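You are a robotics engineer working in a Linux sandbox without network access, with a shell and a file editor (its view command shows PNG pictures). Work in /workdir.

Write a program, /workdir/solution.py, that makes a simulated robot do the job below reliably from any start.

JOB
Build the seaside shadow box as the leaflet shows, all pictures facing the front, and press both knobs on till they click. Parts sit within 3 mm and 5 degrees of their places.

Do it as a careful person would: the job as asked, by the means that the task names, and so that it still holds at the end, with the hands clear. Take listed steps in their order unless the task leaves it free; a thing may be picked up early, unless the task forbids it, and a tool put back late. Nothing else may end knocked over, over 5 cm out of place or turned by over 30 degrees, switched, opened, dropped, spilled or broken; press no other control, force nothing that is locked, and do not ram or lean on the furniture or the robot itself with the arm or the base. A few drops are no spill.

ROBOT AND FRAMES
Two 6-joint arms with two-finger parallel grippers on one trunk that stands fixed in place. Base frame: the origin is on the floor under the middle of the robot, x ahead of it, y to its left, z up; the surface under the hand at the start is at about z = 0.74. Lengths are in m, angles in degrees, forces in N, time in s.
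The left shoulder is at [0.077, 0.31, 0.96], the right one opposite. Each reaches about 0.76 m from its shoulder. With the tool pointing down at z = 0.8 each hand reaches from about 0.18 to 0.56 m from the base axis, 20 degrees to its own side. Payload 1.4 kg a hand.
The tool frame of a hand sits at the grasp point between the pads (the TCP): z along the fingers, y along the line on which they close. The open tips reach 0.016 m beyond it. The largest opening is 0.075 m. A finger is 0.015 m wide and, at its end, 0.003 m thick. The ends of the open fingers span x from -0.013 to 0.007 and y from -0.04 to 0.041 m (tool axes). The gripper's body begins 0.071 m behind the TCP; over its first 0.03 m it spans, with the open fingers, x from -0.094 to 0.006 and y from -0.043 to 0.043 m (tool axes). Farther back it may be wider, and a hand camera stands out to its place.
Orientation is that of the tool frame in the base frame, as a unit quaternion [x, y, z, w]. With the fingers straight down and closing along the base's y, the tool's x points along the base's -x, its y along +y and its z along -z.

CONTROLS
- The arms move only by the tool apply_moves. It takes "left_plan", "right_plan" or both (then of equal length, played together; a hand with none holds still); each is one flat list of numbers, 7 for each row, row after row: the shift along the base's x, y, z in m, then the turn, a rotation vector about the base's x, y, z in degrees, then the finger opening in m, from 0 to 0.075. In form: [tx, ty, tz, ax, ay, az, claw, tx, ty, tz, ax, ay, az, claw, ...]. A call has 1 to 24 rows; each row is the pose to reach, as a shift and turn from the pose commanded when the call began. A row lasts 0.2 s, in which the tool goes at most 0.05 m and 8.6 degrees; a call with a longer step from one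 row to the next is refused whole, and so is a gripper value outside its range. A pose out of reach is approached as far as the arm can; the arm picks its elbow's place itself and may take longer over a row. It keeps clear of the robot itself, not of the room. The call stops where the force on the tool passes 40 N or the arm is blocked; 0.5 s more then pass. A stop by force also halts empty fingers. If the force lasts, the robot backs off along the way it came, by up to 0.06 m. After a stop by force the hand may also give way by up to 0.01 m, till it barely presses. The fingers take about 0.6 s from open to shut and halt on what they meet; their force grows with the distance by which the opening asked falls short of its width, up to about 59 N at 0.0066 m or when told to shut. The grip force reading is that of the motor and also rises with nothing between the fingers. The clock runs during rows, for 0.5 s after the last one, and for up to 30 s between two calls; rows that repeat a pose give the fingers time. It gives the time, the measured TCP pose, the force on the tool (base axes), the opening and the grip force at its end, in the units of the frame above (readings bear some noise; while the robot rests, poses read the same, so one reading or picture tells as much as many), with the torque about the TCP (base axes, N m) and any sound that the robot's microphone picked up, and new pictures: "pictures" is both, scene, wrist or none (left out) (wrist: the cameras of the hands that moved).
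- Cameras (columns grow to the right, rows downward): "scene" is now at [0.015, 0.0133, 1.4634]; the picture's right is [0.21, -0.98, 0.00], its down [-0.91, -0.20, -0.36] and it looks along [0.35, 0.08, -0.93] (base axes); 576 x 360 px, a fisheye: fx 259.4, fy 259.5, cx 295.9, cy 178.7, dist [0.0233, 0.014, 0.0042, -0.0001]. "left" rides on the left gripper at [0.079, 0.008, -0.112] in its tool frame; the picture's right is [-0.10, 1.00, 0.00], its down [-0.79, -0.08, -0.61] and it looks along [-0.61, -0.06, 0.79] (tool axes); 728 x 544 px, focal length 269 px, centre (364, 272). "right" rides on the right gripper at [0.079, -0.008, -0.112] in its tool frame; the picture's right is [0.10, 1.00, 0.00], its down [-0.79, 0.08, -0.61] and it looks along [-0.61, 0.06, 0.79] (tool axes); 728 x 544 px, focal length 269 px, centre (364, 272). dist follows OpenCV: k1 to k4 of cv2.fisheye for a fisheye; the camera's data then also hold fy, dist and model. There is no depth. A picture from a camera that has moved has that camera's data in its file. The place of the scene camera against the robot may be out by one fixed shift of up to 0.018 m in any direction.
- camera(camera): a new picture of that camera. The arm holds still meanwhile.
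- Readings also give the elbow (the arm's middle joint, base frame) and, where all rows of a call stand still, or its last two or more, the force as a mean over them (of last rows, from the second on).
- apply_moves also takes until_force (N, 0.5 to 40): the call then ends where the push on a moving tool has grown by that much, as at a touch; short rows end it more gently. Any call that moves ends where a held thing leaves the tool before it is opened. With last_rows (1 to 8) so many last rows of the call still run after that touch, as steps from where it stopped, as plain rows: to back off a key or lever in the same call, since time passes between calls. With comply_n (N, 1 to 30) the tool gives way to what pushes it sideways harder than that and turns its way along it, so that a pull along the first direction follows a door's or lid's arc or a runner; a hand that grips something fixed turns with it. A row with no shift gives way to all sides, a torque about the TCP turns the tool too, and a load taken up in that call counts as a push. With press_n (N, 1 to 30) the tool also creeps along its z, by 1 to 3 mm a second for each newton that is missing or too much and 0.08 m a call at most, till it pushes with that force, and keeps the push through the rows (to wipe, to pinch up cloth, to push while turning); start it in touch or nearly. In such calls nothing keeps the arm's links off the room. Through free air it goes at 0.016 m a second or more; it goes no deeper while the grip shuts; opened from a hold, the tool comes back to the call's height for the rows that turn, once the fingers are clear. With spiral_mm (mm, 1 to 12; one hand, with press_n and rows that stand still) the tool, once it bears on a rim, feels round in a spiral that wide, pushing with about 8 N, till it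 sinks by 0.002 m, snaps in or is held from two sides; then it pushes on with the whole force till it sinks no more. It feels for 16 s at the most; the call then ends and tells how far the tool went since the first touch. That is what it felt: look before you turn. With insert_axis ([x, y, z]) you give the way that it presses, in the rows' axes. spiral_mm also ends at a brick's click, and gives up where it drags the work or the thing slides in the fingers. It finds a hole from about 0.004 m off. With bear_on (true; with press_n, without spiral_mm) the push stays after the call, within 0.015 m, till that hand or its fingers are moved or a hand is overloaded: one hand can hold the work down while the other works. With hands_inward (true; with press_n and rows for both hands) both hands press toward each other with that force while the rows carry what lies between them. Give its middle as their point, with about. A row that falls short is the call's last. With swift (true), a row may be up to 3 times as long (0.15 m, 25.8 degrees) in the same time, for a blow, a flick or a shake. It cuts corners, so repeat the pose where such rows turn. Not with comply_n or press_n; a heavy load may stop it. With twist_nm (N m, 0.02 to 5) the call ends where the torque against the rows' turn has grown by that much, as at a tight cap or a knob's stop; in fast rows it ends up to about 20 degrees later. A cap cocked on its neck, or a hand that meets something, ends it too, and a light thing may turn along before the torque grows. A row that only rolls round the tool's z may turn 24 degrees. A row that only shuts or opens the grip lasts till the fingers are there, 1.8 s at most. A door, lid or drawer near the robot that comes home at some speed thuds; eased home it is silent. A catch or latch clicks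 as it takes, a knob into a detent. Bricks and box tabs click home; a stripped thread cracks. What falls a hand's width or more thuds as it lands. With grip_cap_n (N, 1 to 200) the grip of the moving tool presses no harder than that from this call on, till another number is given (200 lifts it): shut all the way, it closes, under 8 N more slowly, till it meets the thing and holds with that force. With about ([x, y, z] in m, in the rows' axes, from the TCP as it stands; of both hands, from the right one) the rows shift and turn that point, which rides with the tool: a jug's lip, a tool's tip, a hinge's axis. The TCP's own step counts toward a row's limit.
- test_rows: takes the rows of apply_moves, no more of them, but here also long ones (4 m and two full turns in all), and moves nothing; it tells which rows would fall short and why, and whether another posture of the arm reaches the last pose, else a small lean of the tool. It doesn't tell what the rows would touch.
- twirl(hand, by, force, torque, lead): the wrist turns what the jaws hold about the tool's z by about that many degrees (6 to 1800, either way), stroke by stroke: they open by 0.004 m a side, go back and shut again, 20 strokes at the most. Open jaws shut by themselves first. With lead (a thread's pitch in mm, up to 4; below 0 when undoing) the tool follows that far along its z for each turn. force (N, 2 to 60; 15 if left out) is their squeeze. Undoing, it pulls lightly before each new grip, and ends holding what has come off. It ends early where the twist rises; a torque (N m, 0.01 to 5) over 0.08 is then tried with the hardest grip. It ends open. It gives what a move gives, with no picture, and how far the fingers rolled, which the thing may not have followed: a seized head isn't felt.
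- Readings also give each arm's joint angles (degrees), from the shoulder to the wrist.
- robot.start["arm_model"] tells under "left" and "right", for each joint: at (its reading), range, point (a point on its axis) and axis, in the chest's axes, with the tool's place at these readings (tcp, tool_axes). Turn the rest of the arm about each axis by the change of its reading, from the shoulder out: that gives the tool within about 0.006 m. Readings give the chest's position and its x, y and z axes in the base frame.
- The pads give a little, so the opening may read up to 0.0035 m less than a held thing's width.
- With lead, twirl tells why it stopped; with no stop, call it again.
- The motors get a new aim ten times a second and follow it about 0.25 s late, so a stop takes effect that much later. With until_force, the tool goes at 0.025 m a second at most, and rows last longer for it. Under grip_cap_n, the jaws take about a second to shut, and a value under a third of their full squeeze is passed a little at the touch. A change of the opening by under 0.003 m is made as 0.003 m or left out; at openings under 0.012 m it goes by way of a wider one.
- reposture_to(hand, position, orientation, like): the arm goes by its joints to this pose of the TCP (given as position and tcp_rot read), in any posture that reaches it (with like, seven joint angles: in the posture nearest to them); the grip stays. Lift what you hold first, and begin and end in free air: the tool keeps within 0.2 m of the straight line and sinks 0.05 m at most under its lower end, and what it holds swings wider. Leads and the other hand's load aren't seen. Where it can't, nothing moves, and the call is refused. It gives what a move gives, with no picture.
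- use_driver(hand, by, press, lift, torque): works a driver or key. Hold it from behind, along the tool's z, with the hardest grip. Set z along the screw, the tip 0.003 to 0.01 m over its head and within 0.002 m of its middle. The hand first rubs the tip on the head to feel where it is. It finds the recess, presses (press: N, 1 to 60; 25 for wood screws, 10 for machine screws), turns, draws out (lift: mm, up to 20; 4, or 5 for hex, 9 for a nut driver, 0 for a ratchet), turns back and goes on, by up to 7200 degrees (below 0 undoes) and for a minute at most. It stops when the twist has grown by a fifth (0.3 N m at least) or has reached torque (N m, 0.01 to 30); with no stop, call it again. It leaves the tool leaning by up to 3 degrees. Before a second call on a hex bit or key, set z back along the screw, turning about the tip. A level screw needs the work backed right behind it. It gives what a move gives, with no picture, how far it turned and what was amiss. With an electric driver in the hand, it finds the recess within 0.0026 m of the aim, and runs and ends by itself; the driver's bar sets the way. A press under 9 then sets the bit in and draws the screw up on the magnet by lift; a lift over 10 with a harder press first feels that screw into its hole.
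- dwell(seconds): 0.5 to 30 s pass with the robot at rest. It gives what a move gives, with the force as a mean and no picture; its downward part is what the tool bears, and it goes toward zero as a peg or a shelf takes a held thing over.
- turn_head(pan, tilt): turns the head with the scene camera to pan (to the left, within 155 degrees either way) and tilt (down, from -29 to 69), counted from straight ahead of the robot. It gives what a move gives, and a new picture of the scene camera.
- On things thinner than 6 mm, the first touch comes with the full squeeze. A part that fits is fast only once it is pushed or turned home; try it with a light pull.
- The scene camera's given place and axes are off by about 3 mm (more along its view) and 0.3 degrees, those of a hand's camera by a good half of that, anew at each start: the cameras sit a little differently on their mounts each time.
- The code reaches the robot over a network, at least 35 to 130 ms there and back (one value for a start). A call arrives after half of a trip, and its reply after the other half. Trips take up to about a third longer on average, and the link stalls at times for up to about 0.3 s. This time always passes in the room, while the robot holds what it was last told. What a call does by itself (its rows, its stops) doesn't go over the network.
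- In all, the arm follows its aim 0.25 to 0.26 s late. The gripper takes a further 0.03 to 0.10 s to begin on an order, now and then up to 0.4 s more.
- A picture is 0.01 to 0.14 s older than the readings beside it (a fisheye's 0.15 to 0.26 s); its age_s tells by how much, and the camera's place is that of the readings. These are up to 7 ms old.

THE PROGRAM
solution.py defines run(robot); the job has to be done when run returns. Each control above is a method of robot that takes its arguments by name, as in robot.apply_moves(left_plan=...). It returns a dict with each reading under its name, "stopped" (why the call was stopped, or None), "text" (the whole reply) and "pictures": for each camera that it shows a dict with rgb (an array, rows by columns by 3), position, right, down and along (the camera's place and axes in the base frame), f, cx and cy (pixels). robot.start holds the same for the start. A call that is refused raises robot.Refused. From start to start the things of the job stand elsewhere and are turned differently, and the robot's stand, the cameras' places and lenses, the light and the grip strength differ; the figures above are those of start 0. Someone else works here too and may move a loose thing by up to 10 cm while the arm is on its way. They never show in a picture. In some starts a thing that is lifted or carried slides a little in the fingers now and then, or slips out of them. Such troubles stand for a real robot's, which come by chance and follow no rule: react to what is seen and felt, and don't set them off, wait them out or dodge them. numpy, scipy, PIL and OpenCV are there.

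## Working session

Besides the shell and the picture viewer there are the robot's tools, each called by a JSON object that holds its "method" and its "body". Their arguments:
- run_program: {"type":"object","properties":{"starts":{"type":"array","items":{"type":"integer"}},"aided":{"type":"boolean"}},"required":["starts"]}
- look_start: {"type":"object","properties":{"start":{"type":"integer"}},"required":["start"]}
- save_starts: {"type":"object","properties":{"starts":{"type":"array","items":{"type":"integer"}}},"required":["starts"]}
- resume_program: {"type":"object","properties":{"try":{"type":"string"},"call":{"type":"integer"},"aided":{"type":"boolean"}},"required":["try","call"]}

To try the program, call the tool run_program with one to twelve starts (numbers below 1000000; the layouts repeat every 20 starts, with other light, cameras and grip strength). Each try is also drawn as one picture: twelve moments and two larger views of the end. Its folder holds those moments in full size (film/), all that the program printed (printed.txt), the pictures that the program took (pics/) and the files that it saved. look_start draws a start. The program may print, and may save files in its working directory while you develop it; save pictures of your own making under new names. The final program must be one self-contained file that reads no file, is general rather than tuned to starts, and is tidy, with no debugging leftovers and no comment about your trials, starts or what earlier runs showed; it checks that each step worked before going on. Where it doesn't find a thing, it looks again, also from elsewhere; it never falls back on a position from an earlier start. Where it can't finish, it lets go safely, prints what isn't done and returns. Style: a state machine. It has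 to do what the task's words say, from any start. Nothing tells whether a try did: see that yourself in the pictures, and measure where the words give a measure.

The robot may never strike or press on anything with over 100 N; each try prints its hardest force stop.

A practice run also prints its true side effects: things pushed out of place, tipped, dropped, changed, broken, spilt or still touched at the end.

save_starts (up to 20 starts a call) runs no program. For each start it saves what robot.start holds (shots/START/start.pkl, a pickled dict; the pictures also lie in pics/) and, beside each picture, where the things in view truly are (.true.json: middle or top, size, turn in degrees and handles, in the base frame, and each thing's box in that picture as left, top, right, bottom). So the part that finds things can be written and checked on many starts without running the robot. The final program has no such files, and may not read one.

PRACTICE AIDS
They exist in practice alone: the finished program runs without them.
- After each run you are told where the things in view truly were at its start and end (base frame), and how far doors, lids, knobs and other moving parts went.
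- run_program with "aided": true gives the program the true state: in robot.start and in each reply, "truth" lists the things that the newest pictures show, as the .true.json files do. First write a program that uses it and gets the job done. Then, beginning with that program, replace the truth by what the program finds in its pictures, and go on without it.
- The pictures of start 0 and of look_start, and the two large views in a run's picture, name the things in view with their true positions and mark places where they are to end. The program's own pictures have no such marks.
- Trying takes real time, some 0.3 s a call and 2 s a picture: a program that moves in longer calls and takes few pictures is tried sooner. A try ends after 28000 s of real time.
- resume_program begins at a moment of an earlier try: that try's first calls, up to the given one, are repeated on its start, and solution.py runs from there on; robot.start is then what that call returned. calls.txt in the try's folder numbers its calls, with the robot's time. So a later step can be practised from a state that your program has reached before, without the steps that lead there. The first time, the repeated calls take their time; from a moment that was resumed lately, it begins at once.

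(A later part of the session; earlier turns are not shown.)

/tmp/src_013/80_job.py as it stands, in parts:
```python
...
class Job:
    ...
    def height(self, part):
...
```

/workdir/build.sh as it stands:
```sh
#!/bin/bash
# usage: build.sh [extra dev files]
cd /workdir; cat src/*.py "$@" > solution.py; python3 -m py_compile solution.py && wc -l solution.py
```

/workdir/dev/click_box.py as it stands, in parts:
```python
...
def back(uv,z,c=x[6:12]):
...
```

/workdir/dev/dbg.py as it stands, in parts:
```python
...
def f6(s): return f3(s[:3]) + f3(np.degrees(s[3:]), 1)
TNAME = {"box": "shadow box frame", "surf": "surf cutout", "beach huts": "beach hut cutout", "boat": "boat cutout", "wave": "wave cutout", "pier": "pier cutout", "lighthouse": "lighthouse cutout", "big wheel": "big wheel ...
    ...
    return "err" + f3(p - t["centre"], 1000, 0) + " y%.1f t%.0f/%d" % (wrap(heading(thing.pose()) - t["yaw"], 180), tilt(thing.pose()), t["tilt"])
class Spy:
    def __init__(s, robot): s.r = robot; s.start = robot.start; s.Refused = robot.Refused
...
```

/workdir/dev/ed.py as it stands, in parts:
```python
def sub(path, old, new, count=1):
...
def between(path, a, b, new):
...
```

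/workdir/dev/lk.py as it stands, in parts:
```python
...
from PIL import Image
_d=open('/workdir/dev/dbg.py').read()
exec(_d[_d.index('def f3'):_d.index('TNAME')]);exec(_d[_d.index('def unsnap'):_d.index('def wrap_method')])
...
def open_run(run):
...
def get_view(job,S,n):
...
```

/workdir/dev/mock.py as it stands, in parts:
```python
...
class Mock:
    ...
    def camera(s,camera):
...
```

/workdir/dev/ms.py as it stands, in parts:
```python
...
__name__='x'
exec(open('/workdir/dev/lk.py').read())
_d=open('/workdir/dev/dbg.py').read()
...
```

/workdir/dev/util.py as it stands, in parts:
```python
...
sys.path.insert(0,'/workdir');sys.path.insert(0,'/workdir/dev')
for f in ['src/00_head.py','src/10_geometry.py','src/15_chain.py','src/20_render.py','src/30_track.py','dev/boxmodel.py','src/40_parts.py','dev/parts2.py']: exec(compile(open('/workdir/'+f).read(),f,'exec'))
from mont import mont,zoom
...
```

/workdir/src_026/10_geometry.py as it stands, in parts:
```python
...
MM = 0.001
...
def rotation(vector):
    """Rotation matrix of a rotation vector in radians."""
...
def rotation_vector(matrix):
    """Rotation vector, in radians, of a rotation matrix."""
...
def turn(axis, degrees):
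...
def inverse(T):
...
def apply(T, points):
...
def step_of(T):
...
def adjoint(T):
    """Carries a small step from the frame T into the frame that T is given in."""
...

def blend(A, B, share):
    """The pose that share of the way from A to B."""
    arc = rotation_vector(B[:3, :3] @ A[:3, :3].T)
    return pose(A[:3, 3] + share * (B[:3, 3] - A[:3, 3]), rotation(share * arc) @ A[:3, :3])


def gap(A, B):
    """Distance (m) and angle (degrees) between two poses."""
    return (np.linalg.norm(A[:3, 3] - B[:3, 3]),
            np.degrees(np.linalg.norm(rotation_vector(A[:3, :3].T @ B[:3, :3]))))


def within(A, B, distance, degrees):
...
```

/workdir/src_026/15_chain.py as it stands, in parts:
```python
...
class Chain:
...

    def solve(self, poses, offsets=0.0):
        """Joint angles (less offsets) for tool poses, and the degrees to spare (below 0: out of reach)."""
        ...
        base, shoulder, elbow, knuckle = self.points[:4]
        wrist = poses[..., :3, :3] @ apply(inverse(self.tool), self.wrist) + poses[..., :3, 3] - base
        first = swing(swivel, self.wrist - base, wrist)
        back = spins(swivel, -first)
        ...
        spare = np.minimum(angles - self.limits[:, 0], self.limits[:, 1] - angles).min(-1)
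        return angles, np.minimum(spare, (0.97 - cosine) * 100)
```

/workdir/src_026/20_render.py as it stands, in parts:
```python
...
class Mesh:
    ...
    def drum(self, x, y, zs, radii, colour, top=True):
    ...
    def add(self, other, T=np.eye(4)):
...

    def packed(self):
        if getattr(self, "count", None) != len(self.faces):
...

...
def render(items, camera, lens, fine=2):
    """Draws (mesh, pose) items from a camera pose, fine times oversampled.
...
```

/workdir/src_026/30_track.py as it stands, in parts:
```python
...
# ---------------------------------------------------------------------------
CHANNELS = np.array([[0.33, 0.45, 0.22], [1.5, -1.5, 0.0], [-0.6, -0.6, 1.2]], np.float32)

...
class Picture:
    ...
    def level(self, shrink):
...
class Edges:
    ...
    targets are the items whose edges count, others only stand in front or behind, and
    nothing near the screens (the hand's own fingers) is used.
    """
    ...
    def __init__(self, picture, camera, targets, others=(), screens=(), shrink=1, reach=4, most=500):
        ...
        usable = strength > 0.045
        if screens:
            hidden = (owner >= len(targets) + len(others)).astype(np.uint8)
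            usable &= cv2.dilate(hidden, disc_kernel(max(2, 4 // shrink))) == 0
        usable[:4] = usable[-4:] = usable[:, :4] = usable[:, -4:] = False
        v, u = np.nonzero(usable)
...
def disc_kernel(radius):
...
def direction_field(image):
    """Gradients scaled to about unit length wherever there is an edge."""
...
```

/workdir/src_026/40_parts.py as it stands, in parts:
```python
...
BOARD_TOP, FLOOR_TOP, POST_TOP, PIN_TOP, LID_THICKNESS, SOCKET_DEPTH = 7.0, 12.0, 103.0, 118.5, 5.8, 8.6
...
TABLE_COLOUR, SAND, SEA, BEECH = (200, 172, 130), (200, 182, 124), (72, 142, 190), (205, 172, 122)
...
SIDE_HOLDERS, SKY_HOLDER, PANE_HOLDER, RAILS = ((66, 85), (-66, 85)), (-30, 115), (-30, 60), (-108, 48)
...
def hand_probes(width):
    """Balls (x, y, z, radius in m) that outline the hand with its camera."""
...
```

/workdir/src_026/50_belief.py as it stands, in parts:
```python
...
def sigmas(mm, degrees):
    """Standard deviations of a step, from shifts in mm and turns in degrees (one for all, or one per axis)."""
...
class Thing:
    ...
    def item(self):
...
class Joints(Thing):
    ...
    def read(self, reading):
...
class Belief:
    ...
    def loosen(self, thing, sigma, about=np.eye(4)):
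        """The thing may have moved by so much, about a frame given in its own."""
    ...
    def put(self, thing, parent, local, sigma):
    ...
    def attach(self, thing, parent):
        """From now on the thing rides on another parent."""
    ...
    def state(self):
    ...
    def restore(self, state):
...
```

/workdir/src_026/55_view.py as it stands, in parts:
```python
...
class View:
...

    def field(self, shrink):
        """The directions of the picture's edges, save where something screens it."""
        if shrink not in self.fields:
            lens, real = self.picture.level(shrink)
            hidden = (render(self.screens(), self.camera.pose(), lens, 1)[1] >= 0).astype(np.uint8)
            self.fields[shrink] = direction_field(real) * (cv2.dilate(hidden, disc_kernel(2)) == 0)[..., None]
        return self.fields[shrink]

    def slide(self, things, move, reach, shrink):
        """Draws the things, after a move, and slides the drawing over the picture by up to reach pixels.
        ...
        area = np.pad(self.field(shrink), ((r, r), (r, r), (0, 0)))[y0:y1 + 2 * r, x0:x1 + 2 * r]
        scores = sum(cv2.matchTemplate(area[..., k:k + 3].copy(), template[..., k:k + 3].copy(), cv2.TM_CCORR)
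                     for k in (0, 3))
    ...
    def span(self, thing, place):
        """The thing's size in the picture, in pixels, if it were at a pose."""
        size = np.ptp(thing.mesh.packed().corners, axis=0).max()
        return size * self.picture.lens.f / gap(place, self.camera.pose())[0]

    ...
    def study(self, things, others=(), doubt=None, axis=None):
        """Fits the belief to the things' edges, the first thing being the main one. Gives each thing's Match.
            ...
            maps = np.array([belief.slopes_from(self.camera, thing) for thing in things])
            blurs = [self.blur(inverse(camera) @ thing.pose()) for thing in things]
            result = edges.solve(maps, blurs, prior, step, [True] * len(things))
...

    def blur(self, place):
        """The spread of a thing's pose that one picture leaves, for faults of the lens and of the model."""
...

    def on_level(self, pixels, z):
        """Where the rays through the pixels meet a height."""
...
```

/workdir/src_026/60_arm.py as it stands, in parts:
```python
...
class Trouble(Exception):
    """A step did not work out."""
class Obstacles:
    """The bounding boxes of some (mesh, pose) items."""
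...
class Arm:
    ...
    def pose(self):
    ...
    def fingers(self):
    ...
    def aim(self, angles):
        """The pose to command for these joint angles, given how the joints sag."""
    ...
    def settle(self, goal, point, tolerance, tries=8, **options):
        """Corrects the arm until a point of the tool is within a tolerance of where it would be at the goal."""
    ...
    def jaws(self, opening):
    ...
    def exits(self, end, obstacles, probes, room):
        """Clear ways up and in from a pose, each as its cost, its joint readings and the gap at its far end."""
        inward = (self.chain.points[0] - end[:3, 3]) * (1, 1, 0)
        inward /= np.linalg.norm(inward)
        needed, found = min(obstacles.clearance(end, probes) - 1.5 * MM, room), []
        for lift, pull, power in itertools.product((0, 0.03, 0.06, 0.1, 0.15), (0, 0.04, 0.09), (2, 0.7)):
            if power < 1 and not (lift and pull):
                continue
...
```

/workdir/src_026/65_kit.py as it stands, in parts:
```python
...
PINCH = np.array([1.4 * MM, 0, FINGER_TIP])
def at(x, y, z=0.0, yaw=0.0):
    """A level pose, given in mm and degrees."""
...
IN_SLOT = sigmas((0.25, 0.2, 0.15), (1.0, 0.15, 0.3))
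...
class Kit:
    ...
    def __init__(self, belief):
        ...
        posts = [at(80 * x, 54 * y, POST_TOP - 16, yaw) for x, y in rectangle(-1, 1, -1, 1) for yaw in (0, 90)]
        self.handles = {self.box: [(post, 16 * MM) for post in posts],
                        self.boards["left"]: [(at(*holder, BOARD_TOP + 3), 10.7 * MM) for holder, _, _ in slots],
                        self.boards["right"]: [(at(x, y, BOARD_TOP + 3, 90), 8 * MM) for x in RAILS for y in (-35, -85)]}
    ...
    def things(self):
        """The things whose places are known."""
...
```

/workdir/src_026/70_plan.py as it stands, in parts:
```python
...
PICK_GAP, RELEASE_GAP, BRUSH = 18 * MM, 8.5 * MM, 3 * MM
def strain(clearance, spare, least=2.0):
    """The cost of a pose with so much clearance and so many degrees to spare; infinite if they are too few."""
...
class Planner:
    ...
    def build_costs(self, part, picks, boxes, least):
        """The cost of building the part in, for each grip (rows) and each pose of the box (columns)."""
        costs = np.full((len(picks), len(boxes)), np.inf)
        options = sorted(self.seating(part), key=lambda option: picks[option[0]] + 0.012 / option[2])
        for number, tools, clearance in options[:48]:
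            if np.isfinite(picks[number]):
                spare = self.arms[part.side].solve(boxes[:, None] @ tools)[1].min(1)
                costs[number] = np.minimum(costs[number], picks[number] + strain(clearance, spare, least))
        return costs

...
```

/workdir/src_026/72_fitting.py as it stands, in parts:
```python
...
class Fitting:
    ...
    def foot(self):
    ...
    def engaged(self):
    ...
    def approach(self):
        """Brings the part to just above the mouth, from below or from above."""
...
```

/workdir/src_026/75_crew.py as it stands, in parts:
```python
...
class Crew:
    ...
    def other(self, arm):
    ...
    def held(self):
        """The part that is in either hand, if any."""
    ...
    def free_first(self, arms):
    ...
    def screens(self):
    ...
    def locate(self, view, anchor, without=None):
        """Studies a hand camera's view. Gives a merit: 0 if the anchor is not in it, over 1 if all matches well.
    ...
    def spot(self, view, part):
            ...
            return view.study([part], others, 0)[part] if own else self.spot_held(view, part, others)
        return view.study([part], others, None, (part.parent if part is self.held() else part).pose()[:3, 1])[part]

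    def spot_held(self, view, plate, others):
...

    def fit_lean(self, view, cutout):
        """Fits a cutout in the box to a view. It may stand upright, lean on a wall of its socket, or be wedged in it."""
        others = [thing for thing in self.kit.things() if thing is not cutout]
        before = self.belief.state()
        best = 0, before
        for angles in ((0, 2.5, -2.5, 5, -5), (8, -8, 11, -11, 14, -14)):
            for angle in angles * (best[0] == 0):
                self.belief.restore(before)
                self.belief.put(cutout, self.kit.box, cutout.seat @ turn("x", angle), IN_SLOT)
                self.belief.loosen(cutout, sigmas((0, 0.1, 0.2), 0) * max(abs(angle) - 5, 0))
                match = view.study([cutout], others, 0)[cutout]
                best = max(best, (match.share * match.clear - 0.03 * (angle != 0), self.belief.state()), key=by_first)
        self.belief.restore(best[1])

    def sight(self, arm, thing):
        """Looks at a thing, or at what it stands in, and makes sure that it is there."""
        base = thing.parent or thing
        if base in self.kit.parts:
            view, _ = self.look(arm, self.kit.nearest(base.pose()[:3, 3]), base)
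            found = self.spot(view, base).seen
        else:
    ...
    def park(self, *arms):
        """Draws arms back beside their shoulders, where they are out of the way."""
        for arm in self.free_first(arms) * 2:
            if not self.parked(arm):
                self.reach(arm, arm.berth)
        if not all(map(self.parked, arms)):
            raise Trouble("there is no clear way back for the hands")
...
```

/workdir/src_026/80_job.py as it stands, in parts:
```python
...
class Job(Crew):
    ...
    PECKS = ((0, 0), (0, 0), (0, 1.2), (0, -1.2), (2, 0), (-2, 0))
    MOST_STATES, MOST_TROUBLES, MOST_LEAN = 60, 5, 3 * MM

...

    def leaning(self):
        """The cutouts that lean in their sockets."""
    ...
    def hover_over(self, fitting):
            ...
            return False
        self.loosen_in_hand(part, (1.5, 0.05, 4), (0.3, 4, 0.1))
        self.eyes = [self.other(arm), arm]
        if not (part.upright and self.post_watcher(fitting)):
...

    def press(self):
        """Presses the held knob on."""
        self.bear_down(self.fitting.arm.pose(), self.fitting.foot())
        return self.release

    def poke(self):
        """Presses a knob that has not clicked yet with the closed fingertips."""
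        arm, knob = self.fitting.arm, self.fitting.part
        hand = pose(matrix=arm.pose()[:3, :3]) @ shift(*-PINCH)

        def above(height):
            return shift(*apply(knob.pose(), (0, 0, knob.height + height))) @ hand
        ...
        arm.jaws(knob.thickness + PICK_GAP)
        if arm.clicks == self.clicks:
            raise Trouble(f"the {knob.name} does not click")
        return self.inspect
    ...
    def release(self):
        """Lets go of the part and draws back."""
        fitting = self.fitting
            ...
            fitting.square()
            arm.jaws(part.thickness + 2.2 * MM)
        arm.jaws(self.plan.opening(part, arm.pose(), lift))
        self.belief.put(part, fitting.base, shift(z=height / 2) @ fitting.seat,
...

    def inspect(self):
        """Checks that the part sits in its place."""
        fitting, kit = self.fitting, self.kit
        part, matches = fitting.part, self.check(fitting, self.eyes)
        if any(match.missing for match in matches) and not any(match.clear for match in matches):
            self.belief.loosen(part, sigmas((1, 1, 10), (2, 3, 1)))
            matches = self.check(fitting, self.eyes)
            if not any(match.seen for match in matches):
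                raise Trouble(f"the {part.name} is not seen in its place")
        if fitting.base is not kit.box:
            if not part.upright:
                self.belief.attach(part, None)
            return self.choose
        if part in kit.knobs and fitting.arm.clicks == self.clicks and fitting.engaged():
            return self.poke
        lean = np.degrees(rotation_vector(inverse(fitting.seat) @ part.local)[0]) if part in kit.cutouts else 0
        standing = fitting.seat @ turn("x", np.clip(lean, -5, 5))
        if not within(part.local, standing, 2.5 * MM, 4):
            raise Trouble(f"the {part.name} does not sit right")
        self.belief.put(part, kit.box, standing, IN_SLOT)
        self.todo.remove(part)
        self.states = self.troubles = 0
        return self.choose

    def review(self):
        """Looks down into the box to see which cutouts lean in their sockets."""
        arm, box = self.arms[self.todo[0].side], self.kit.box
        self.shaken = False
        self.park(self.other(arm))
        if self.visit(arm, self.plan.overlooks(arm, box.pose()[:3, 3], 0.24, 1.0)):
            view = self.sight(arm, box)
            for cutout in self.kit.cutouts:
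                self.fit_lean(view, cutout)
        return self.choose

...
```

```bash
cd /workdir && cat > /tmp/e.py <<'E'
exec(open('/workdir/dev/ed.py').read())
# 1: range blur, knob prior
between('55_view.py','    def blur(self, place):','    def on_level','''    def blur(self, thing):
        """The spread of a thing's pose that one picture leaves, for faults of the lens and of the model.

        The size of a small thing's outline tells little of its distance.
        """
        place = inverse(self.camera.pose()) @ thing.pose()
        root = adjoint(place) * sigmas(0.1 + 0.25 * np.linalg.norm(place[:3, 3]) / self.picture.lens.f / MM, 0.08)
        away = np.r_[place[:3, 3] * (6 * MM / thing.mesh.size()) ** 2, 0, 0, 0]
        return root @ root.T + np.outer(away, away)

''')
sub('55_view.py','blurs = [self.blur(inverse(camera) @ thing.pose()) for thing in things]','blurs = [self.blur(thing) for thing in things]')
sub('55_view.py','''        size = np.ptp(thing.mesh.packed().corners, axis=0).max()
        return size * self.picture.lens.f''','''        return thing.mesh.size() * self.picture.lens.f''')
sub('20_render.py','''    def packed(self):''','''    def size(self):
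        return np.ptp(self.packed().corners, axis=0).max()

    def packed(self):''')
sub('80_job.py','''        self.loosen_in_hand(part, (1.5, 0.05, 4), (0.3, 4, 0.1))
''','''        aside = 0.3 if part in self.kit.knobs else 1.5
        self.loosen_in_hand(part, (aside, 0.05, aside), (0.3, 4, 0.1))
        self.belief.loosen(part, sigmas((0, 0, 4), 0))
''')
# 2: screens behind
sub('30_track.py','''        if screens:
            hidden = (owner >= len(targets) + len(others)).astype(np.uint8)
            usable &= cv2.dilate(hidden, disc_kernel(max(2, 4 // shrink))) == 0
''','''        screening = cv2.dilate(nearness * (owner >= len(targets) + len(others)), disc_kernel(max(2, 4 // shrink)))
        usable &= screening < BEHIND * cv2.dilate(nearness * (owner < len(targets)), np.ones((3, 3)))
''')
sub('30_track.py','''CHANNELS = np''','''BEHIND = 0.85  # what has less than this share of a thing's nearness lies well behind it
CHANNELS = np''')
sub('30_track.py','''    nothing near the screens (the hand's own fingers) is used.''','''    no point is used that a screen (a part of the robot) may hide.''')
between('55_view.py','    def field(self, shrink):','    def slide(','''    def field(self, shrink):
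        """The directions of the picture's edges, and the nearness of what may screen them."""
        if shrink not in self.fields:
            lens, real = self.picture.level(shrink)
            screening = cv2.dilate(render(self.screens(), self.camera.pose(), lens, 1)[2], disc_kernel(2))
            self.fields[shrink] = np.dstack([direction_field(real), screening])
        return self.fields[shrink]

''')
sub('55_view.py','''        scores = sum(cv2.matchTemplate''','''        area *= area[..., 6:] < BEHIND * nearness[v, u].mean()
        scores = sum(cv2.matchTemplate''')
# 3: swivel axis
sub('15_chain.py','''        return angles, np.minimum(spare, (0.97 - cosine) * 100)''','''        return angles, np.minimum(spare, np.minimum((0.97 - cosine) * 100, (self.radius(poses) - 0.13) * 200))''')
sub('15_chain.py','''    def solve(self, poses, offsets=0.0):''','''    def to_wrist(self, poses):
        """The way from the swivel to the wrist, at tool poses."""
        return poses[..., :3, :3] @ apply(inverse(self.tool), self.wrist) + poses[..., :3, 3] - self.points[0]

    def radius(self, poses):
        """How far the wrist is from the swivel's axis, near which the arm cannot be steered."""
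        return np.linalg.norm(self.to_wrist(poses)[..., :2], axis=-1)

    def solve(self, poses, offsets=0.0):''')
sub('15_chain.py','''        wrist = poses[..., :3, :3] @ apply(inverse(self.tool), self.wrist) + poses[..., :3, 3] - base
''','''        wrist = self.to_wrist(poses)
''')
sub('60_arm.py','''        inward = (self.chain.points[0] - end[:3, 3]) * (1, 1, 0)
        inward /= np.linalg.norm(inward)
''','''        radius = self.chain.radius(end)
        inward = self.chain.to_wrist(end) * (-1, -1, 0) / radius
''')
sub('60_arm.py','''            if power < 1 and not (lift and pull):''','''            if (power < 1 and not (lift and pull)) or pull > max(radius - 0.14, 0):''')
# 4: park
sub('75_crew.py','''        """Draws arms back beside their shoulders, where they are out of the way."""
        for arm in self.free_first(arms) * 2:
            if not self.parked(arm):
                self.reach(arm, arm.berth)
''','''        """Draws arms back beside their shoulders. An arm that bars the way is drawn back too."""
        for arm in self.free_first(arms) + self.free_first(self.arms.values()) * 2:
            if not self.parked(arm) and not all(map(self.parked, arms)):
                self.reach(arm, arm.berth)
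''')
# 5: cutouts
sub('75_crew.py','''        return view.study([part], others, None, (part.parent if part is self.held() else part).pose()[:3, 1])[part]
''','''        match = view.study([part], others, None, (part.parent if part is self.held() else part).pose()[:3, 1])[part]
        if match.count and not match.clear and part in self.kit.cutouts and part.parent is self.kit.box:
            return self.fit_lean(view, part) or match
        return match
''')
between('75_crew.py','    def fit_lean(','    def sight(','''    def fit_lean(self, view, cutout):
        """Fits a cutout that may stand upright in its socket, lean on a wall of it, or be wedged in it.

        Gives its Match if that is a clear one.
        """
        others = [thing for thing in self.kit.things() if thing is not cutout]
        before = self.belief.state()
        best = 0, None, before
        for angles in ((0, 2.5, -2.5, 5, -5), (8, -8, 11, -11, 14, -14)):
            for angle in angles * (best[0] == 0):
                self.belief.restore(before)
                self.belief.put(cutout, self.kit.box, cutout.seat @ turn("x", angle), IN_SLOT)
                self.belief.loosen(cutout, sigmas((0, 0.1, 0.2), 0) * max(abs(angle) - 5, 0))
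                match = view.study([cutout], others, 0)[cutout]
                merit = match.share * match.clear - 0.03 * (angle != 0)
                best = max(best, (merit, match, self.belief.state()), key=by_first)
        self.belief.restore(best[2])
        return best[1]

''')
sub('80_job.py','''            arm.jaws(part.thickness + 2.2 * MM)
''','''            arm.jaws(part.thickness + self.CAGE)
            self.look(arm, fitting.base, part)
            arm.settle(fitting.aim(0), PINCH, sigmas((3, 0.5, 3), 3), 3)
''')
sub('80_job.py','''        """Lets go of the part and draws back."""''','''        """Lets go of the part and draws back. A cutout is first guided upright between barely opened fingers."""''')
sub('80_job.py','''    MOST_STATES, MOST_TROUBLES, MOST_LEAN = 60, 5, 3 * MM''','''    MOST_STATES, MOST_TROUBLES, MOST_LEAN, CAGE = 60, 5, 3 * MM, 2.2 * MM''')
# 6: all options for the last pose
sub('70_plan.py','''        """The cost of building the part in, for each grip (rows) and each pose of the box (columns)."""''','''        """The cost of building the part in, for each grip (rows) and each pose of the box (columns).

        Every way of seating it is tried for the last pose, only the best ones for the rest.
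        """''')
sub('70_plan.py','''        for number, tools, clearance in options[:48]:
            if np.isfinite(picks[number]):
                spare = self.arms[part.side].solve(boxes[:, None] @ tools)[1].min(1)
                costs[number] = np.minimum(costs[number], picks[number] + strain(clearance, spare, least))
''','''        least = np.broadcast_to(least, len(boxes))
        for rank, (number, tools, clearance) in enumerate(options):
            if np.isfinite(picks[number]):
                some = slice(0 if rank < 48 else -1, None)
                spare = self.arms[part.side].solve(boxes[some, None] @ tools)[1].min(1)
                cost = picks[number] + strain(clearance, spare, least[some])
                costs[number, some] = np.minimum(costs[number, some], cost)
''')
sub('80_job.py','''        """Looks down into the box to see which cutouts lean in their sockets."""
        arm, box = self.arms[self.todo[0].side], self.kit.box
        self.shaken = False
''','''        """Looks down into the box to see which cutouts lean. The box's place is then weighed anew."""
        arm, box = self.arms[self.todo[0].side], self.kit.box
        self.shaken, self.stand = False, np.eye(4)
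''')
E
python3 /tmp/e.py && cat > dev/kn.py <<'E'
"""held knob: belief error against the box's error at each held look"""
import sys
__name__='x'
exec(open('/workdir/dev/lk.py').read())
_d=open('/workdir/dev/dbg.py').read()
TRUTH={}
exec(_d[_d.index('TNAME'):_d.index('class Spy')])
def err(thing):
    c=[t for t in TRUTH['now'] if t['name']==TNAME.get(thing.name,thing.name)]
    k=thing.mesh.packed().corners;p=apply(thing.pose(),(k.min(0)+k.max(0))/2)
    return min((p-t['centre'] for t in c),key=np.linalg.norm)*1000 if c else np.full(3,np.nan)
for run in sys.argv[1:]:
    job,S=open_run(run);done=set()
    for n,s in enumerate(S['looks']):
        if list(s['shot'])[0]=='scene': continue
        v,main=get_view(job,S,n);TRUTH['now']=s['truth'];part=job.held()
        if part not in job.kit.knobs or part in done or not main or main[0][1][0] is not job.kit.box: continue
        done.add(part)
        job.locate(v,job.kit.box);e0=err(part)-err(job.kit.box)
        job.loosen_in_hand(part,(0.3,0.05,0.3),(0.3,4,0.1));job.belief.loosen(part,sigmas((0,0,4),0))
        L=part.local.copy();m=job.spot(v,part)
        print(run,n,part.name,'%.2f'%m.share,'before',e0.round(1),'after',(err(part)-err(job.kit.box)).round(1),'moved',f6(step_of(inverse(L)@part.local)))
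E
python3 dev/kn.py 026_start19 026_start21 026_start29 026_start31 026_start33 026_start36 026_start37 026_start38 024_start12 024_start13 024_start14 024_start9
```

```text
026_start19 159 front knob 0.71 before [-0.5 -1.1 -0.1] after [-0.6 -1.1  0.1] moved (-0.2 0.0 0.3)(-0.0 1.0 -0.2)
026_start21 139 front knob 0.50 before [-0.  -0.2 -0.7] after [-0.  -0.2 -1.6] moved (0.1 -0.0 -0.8)(0.1 -0.6 -0.1)
026_start21 146 back knob 0.72 before [-0.8  0.6 -2.2] after [-0.7  0.5 -2.9] moved (-0.1 -0.2 -0.7)(-0.8 0.4 -0.1)
026_start29 138 front knob 0.73 before [-0.5 -1.2 -0.6] after [-0.5 -1.1  1.4] moved (0.1 -0.0 2.0)(-0.2 0.0 -0.1)
026_start31 130 front knob 0.72 before [-0.7 -0.  -2.2] after [-0.7 -0.1 -1.8] moved (-0.2 -0.0 0.4)(-0.2 0.5 0.0)
026_start31 137 back knob 0.72 before [ 0.  -1.  -0.8] after [ 0.  -0.9 -0.7] moved (0.2 0.2 0.1)(0.8 -0.8 0.1)
026_start33 131 front knob 1.00 before [-0.8 -1.1 -1.1] after [-0.9 -1.1 -0.3] moved (-0.1 0.2 0.8)(1.1 0.8 -0.3)
026_start33 138 back knob 1.00 before [-0.8 -0.2 -1.2] after [-0.8 -0.3 -0.4] moved (-0.0 0.0 0.8)(0.3 0.6 -0.1)
026_start36 124 front knob 0.80 before [ 1.5  0.5 -1.1] after [1.5 0.5 0.1] moved (-0.1 -0.1 1.2)(-0.9 0.6 -0.0)
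026_start36 131 back knob 0.74 before [-0.1 -0.3 -1.6] after [-0.1 -0.3 -2.3] moved (0.1 0.0 -0.7)(0.2 -0.7 0.1)
026_start37 152 front knob 0.98 before [ 0.5 -0.3 -2.5] after [ 0.5 -0.2 -2.4] moved (-0.2 -0.1 0.2)(-0.4 1.0 -0.3)
026_start37 159 back knob 0.97 before [ 0.6 -1.7 -3.3] after [ 0.7 -1.6 -3.9] moved (-0.1 -0.0 -0.7)(0.1 0.5 -0.2)
026_start38 122 front knob 0.55 before [-0.5  0.  -1.7] after [-0.5 -0.  -1.8] moved (0.0 0.0 -0.1)(0.3 -0.3 -0.3)
026_start38 129 back knob 0.74 before [ 0.3  1.3 -1.1] after [ 0.3  1.3 -1.5] moved (-0.2 0.1 -0.4)(0.2 1.4 0.1)
024_start12 137 front knob 1.00 before [ 0.9  0.6 -1.3] after [ 0.9  0.6 -1.6] moved (-0.3 -0.0 -0.3)(-0.1 1.6 0.2)
024_start12 146 back knob 0.58 before [ 0.2  0.2 -1.3] after [ 0.2  0.2 -2.1] moved (0.0 -0.0 -0.8)(-0.0 -0.0 -0.1)
024_start13 166 front knob 0.99 before [-0.6  1.5 -1.5] after [-0.6  1.5  0.4] moved (-0.2 -0.1 1.9)(-1.0 1.0 -0.2)
024_start13 186 back knob 1.00 before [-0.4  1.2 -0.7] after [-0.3  1.2 -0.3] moved (-0.1 -0.0 0.4)(-0.1 0.5 0.0)
024_start14 130 front knob 1.00 before [ 0.   0.8 -2.2] after [ 0.1  0.7 -0.6] moved (0.1 0.1 1.5)(0.1 -0.2 0.1)
024_start14 137 back knob 0.81 before [ 0.1 -0.3 -0.6] after [ 0.  -0.3 -0.5] moved (-0.0 -0.1 0.1)(-0.9 0.5 0.2)
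024_start9 145 front knob 0.72 before [-0.2  0.1 -1.8] after [-0.3  0.1 -0.8] moved (-0.1 0.0 1.1)(0.7 0.5 0.2)
024_start9 152 back knob 0.98 before [-0.1  0.2 -1. ] after [-0.1  0.3 -1.9] moved (-0.1 -0.2 -0.9)(-0.5 0.1 -0.0)
```

```bash
cd /workdir && cat > /tmp/e.py <<'E'
exec(open('/workdir/dev/ed.py').read())
between('80_job.py','    def press(self):','    def poke(','''    def press(self):
        """Presses the held knob on. Without a click it is let go only if it is well down on its pin."""
        fitting = self.fitting
        self.bear_down(fitting.arm.pose(), fitting.foot())
        if not self.clicked() and fitting.height() > 2.5 * MM:
            fitting.approach()
            self.misses += 1
            raise Trouble(f"the {fitting.part.name} has not gone onto its pin")
        return self.release

''')
sub('80_job.py','''    def leaning(self):''','''    def clicked(self):
        """Whether a click has been heard since the present part was picked up."""
        return self.fitting.arm.clicks > self.clicks

    def leaning(self):''')
sub('80_job.py','''        if arm.clicks == self.clicks:
            raise Trouble(f"the {knob.name} does not click")''','''        if not self.clicked():
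            raise Trouble(f"the {knob.name} does not click")''')
sub('80_job.py','''            if arm.clicks == self.clicks:
                arm.push''','''            if not self.clicked():
                arm.push''')
between('80_job.py','    def inspect(self):','    def review(','''    def inspect(self):
        """Checks that the part sits in its place."""
        fitting, kit = self.fitting, self.kit
        part = fitting.part
        if part in kit.knobs and self.clicked():
            return self.tick_off(fitting.seat)
        matches = self.check(fitting, self.eyes)
        if any(match.missing for match in matches) and not any(match.clear for match in matches):
            self.belief.loosen(part, sigmas((1, 1, 10), (2, 3, 1)))
            if not any(match.seen for match in self.check(fitting, self.eyes)):
                if part in kit.knobs:
                    self.belief.attach(part, None)
                    kit.unknown.append(part)
                raise Trouble(f"the {part.name} is not seen in its place")
        if fitting.base is not kit.box:
            if not part.upright:
                self.belief.attach(part, None)
            return self.choose
        if part in kit.knobs and fitting.engaged():
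            return self.poke
        lean = np.degrees(rotation_vector(inverse(fitting.seat) @ part.local)[0]) if part in kit.cutouts else 0
        standing = fitting.seat @ turn("x", np.clip(lean, -5, 5))
        if not within(part.local, standing, 2.5 * MM, 4):
            raise Trouble(f"the {part.name} does not sit right")
        return self.tick_off(standing)

    def tick_off(self, place):
        """The present part is done; it has this pose in the box."""
        self.belief.put(self.fitting.part, self.kit.box, place, IN_SLOT)
        self.todo.remove(self.fitting.part)
        self.states = self.troubles = 0
        return self.choose

''')
E
python3 /tmp/e.py; awk 'length>120{print FILENAME": "FNR": "$0}' src/*.py
```

```text
src/40_parts.py: 110:     border += [[(66 * s, z), (62.8 * s, z), (66 * s, z + rise)] for s in (-1, 1) for z, rise in ((4.6, 3.2), (83.2, -3.2))]
src/40_parts.py: 170:         mesh.drum(x, y, (POST_TOP, PIN_TOP - 2), (3, 3), BEECH, False).drum(x, y, (PIN_TOP - 2, PIN_TOP), (3, 1.8), BEECH)
src/40_parts.py: 205:     patches += [(rectangle(x - 29, x + 29, z, z + 46), (178, 170, 160)) for x in (-150, -50, 50, 150) for z in (102, 186)]
src/55_view.py: 17:     return np.average([match.share for match in matches.values()], weights=[match.count + 1e-9 for match in matches.values()])
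src/60_arm.py: 19:         beyond = np.abs(points @ frames[:, :3, :3].transpose(0, 2, 1) + frames[:, None, :3, 3]) - self.halves[chosen, None]
src/60_arm.py: 121:             plan = [[*(T[:3, 3] - origin[:3, 3]), *np.degrees(rotation_vector(T[:3, :3] @ origin[:3, :3].T)), self.opening]
src/60_arm.py: 187:         step = np.r_[axes @ (apply(goal, point) - apply(here, point)), axes @ rotation_vector(goal[:3, :3] @ here[:3, :3].T)]
src/65_kit.py: 85:                         self.boards["right"]: [(at(x, y, BOARD_TOP + 3, 90), 8 * MM) for x in RAILS for y in (-35, -85)]}
src/65_kit.py: 147:         """Searches a picture for the things whose places are unknown: the boards first, the rest from where they lie."""
src/70_plan.py: 57:     return (np.array(places)[:, None] @ turned).reshape(-1, 4, 4), np.tile(np.abs(aims) @ (1 / 150, 1 / 60), len(places))
src/70_plan.py: 281:             own, hand = Obstacles([other.item() for other in riders if other is not rider]), hand_probes(thickness + PICK_GAP)
src/70_plan.py: 313:         """Tool poses from which a hand's camera looks down on a place, from about a distance and a sine of elevation."""
```

```bash
cd /workdir && cat > /tmp/e.py <<'E'
exec(open('/workdir/dev/ed.py').read())
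sub('40_parts.py','''(66 * s, z + rise)] for s in (-1, 1) for z, rise''','''(66 * s, z + rise)]
               for s in (-1, 1) for z, rise''')
sub('40_parts.py','''(3, 3), BEECH, False).drum(x, y,''','''(3, 3), BEECH, False)
        mesh.drum(x, y,''')
sub('40_parts.py','''(178, 170, 160)) for x in''','''(178, 170, 160))
                for x in''')
sub('55_view.py','''    return np.average([match.share for match in matches.values()], weights=[match.count + 1e-9 for match in matches.values()])''',
'''    counts, shares = np.array([(match.count, match.share) for match in matches.values()]).T
    return np.average(shares, weights=counts + 1e-9)''')
sub('60_arm.py','''        beyond = np.abs(points @ frames[:, :3, :3].transpose(0, 2, 1) + frames[:, None, :3, 3]) - self.halves[chosen, None]
''','''        local = points @ frames[:, :3, :3].transpose(0, 2, 1) + frames[:, None, :3, 3]
        beyond = np.abs(local) - self.halves[chosen, None]
''')
sub('60_arm.py','''            plan = [[*(T[:3, 3] - origin[:3, 3]), *np.degrees(rotation_vector(T[:3, :3] @ origin[:3, :3].T)), self.opening]
                    for T in chunk]
''','''            plan = [[*(T[:3, 3] - origin[:3, 3]), *np.degrees(arc_between(origin, T)), self.opening] for T in chunk]
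''')
sub('60_arm.py','''axes @ rotation_vector(goal[:3, :3] @ here[:3, :3].T)]''','''axes @ arc_between(here, goal)]''')
sub('10_geometry.py','''def blend(A, B, share):
    """The pose that share of the way from A to B."""
    arc = rotation_vector(B[:3, :3] @ A[:3, :3].T)
    return pose(A[:3, 3] + share * (B[:3, 3] - A[:3, 3]), rotation(share * arc) @ A[:3, :3])
''','''def arc_between(A, B):
    """The rotation vector, in radians, that turns the pose A into B."""
    return rotation_vector(B[:3, :3] @ A[:3, :3].T)


def blend(A, B, share):
    """The pose that share of the way from A to B."""
    return pose(A[:3, 3] + share * (B[:3, 3] - A[:3, 3]), rotation(share * arc_between(A, B)) @ A[:3, :3])
''')
sub('10_geometry.py','''    return (np.linalg.norm(A[:3, 3] - B[:3, 3]),
            np.degrees(np.linalg.norm(rotation_vector(A[:3, :3].T @ B[:3, :3]))))''','''    return np.linalg.norm(A[:3, 3] - B[:3, 3]), np.degrees(np.linalg.norm(arc_between(A, B)))''')
sub('65_kit.py','''        self.handles = {self.box: [(post, 16 * MM) for post in posts],
''','''        rails = [at(x, y, BOARD_TOP + 3, 90) for x in RAILS for y in (-35, -85)]
        self.handles = {self.box: [(post, 16 * MM) for post in posts],
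''')
sub('65_kit.py','''[(at(x, y, BOARD_TOP + 3, 90), 8 * MM) for x in RAILS for y in (-35, -85)]}''','''[(rail, 8 * MM) for rail in rails]}''')
sub('65_kit.py','''for the things whose places are unknown: the boards first, the rest from where they lie.''','''for the things whose places are unknown: first the boards, then the rest near them.''')
sub('70_plan.py','''    return (np.array(places)[:, None] @ turned).reshape(-1, 4, 4), np.tile(np.abs(aims) @ (1 / 150, 1 / 60), len(places))''',
'''    costs = np.tile(np.abs(aims) @ (1 / 150, 1 / 60), len(places))
    return (np.array(places)[:, None] @ turned).reshape(-1, 4, 4), costs''')
sub('70_plan.py','''            own, hand = Obstacles([other.item() for other in riders if other is not rider]), hand_probes(thickness + PICK_GAP)
''','''            own = Obstacles([other.item() for other in riders if other is not rider])
            hand = hand_probes(thickness + PICK_GAP)
''')
sub('70_plan.py','''Tool poses from which a hand's camera looks down on a place, from about a distance and a sine of elevation.''','''Tool poses for a look down on a place, from about a distance and a sine of elevation.''')
E
python3 /tmp/e.py; awk 'length>120{print FILENAME": "FNR": "$0}' src/*.py; ./build.sh dev/dbg.py; (timeout 560 python3 dev/mock.py 6 | tail -5) & (timeout 560 python3 dev/mock.py 17 | tail -5); wait; grep -E "TROUBLE|Traceback" /tmp/mock6/log.txt /tmp/mock17/log.txt
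```

```text
2847 solution.py
The shadow box is built, and both knobs have clicked.
left: 0 real 279 s
The shadow box is built, and both knobs have clicked.
left: 0 real 303 s
```

```bash
cd /workdir && python3 dev/lk.py 026_start37 34,37 200,130,530,420
```

```text
34 [np.float64(1.8784418202524236), {'count': 150, 'share': 0.46868881583213806, 'seen': True, 'clear': False, 'missing': False}]
37 [np.float64(1.8107725877140133), {'count': 245, 'share': 0.5565200448036194, 'seen': True, 'clear': True, 'missing': False}]
```

View /workdir/v/a.png

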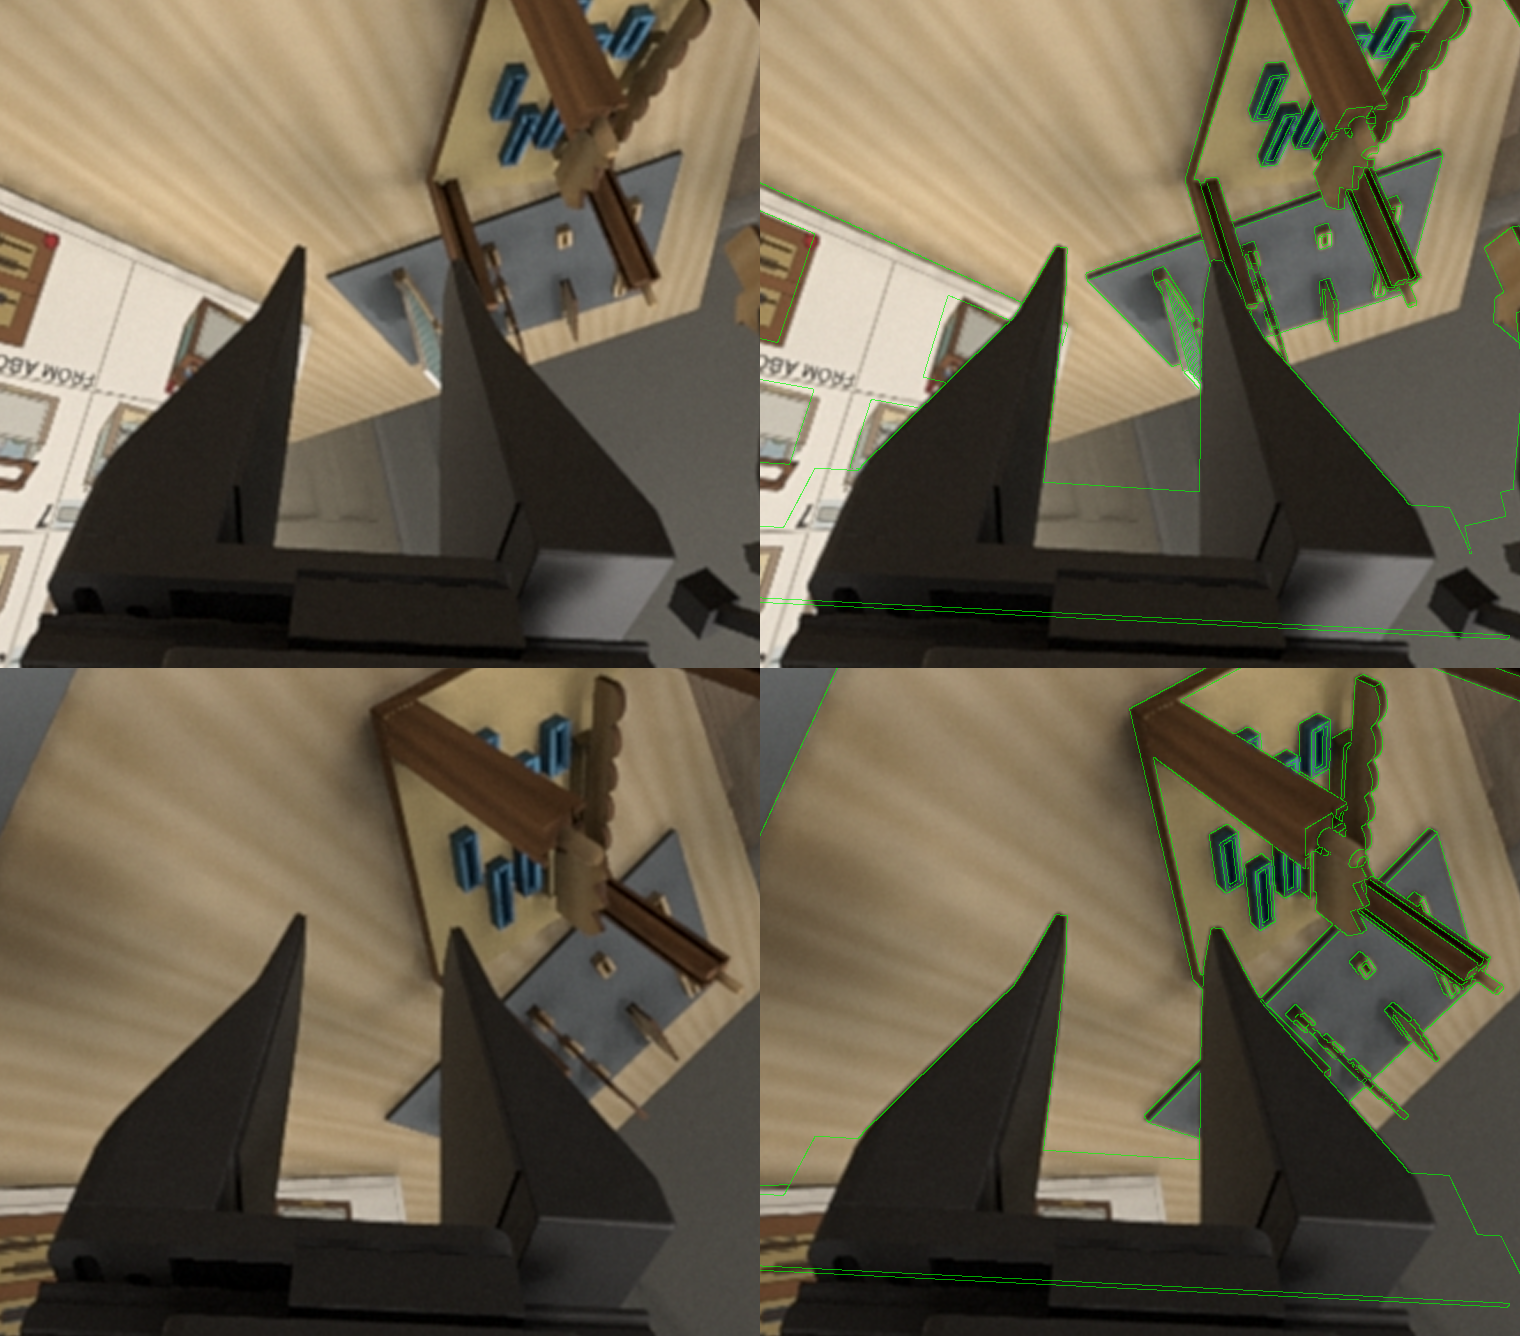

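```bash
cd /workdir && python3 dev/lk.py 026_start37 34,37,38 480,170,700,320
```

```text
34 [np.float64(1.8784418202524236), {'count': 150, 'share': 0.46868881583213806, 'seen': True, 'clear': False, 'missing': False}]
37 [np.float64(1.8107725877140133), {'count': 245, 'share': 0.5565200448036194, 'seen': True, 'clear': True, 'missing': False}]
38 [np.float64(1.8649965023397415), {'count': 161, 'share': 0.47735750675201416, 'seen': True, 'clear': False, 'missing': False}]
```

View /workdir/v/a.png

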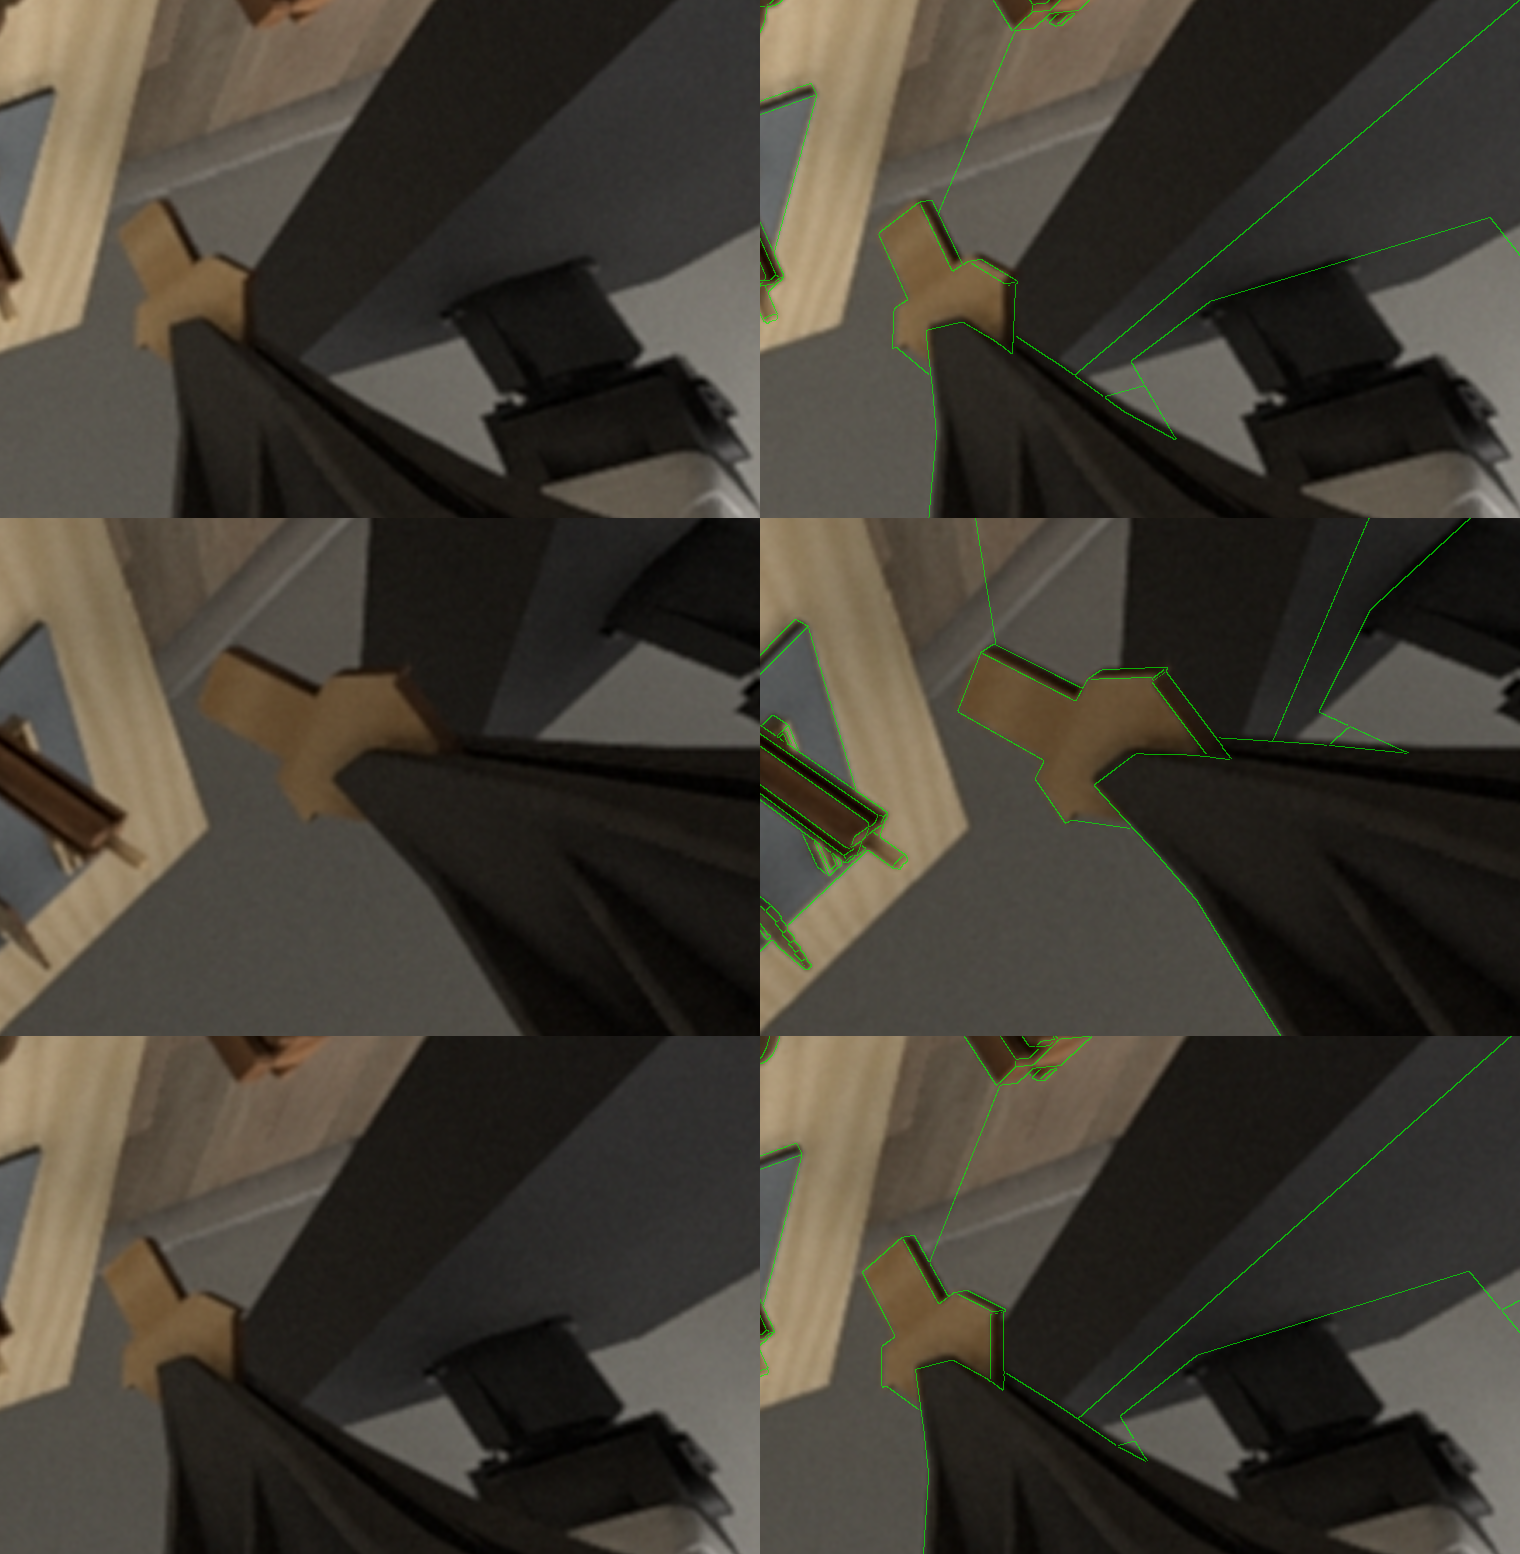

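```bash
cd /workdir && cp -r src src_027 && ./build.sh dev/dbg.py
```

```text
2847 solution.py
```

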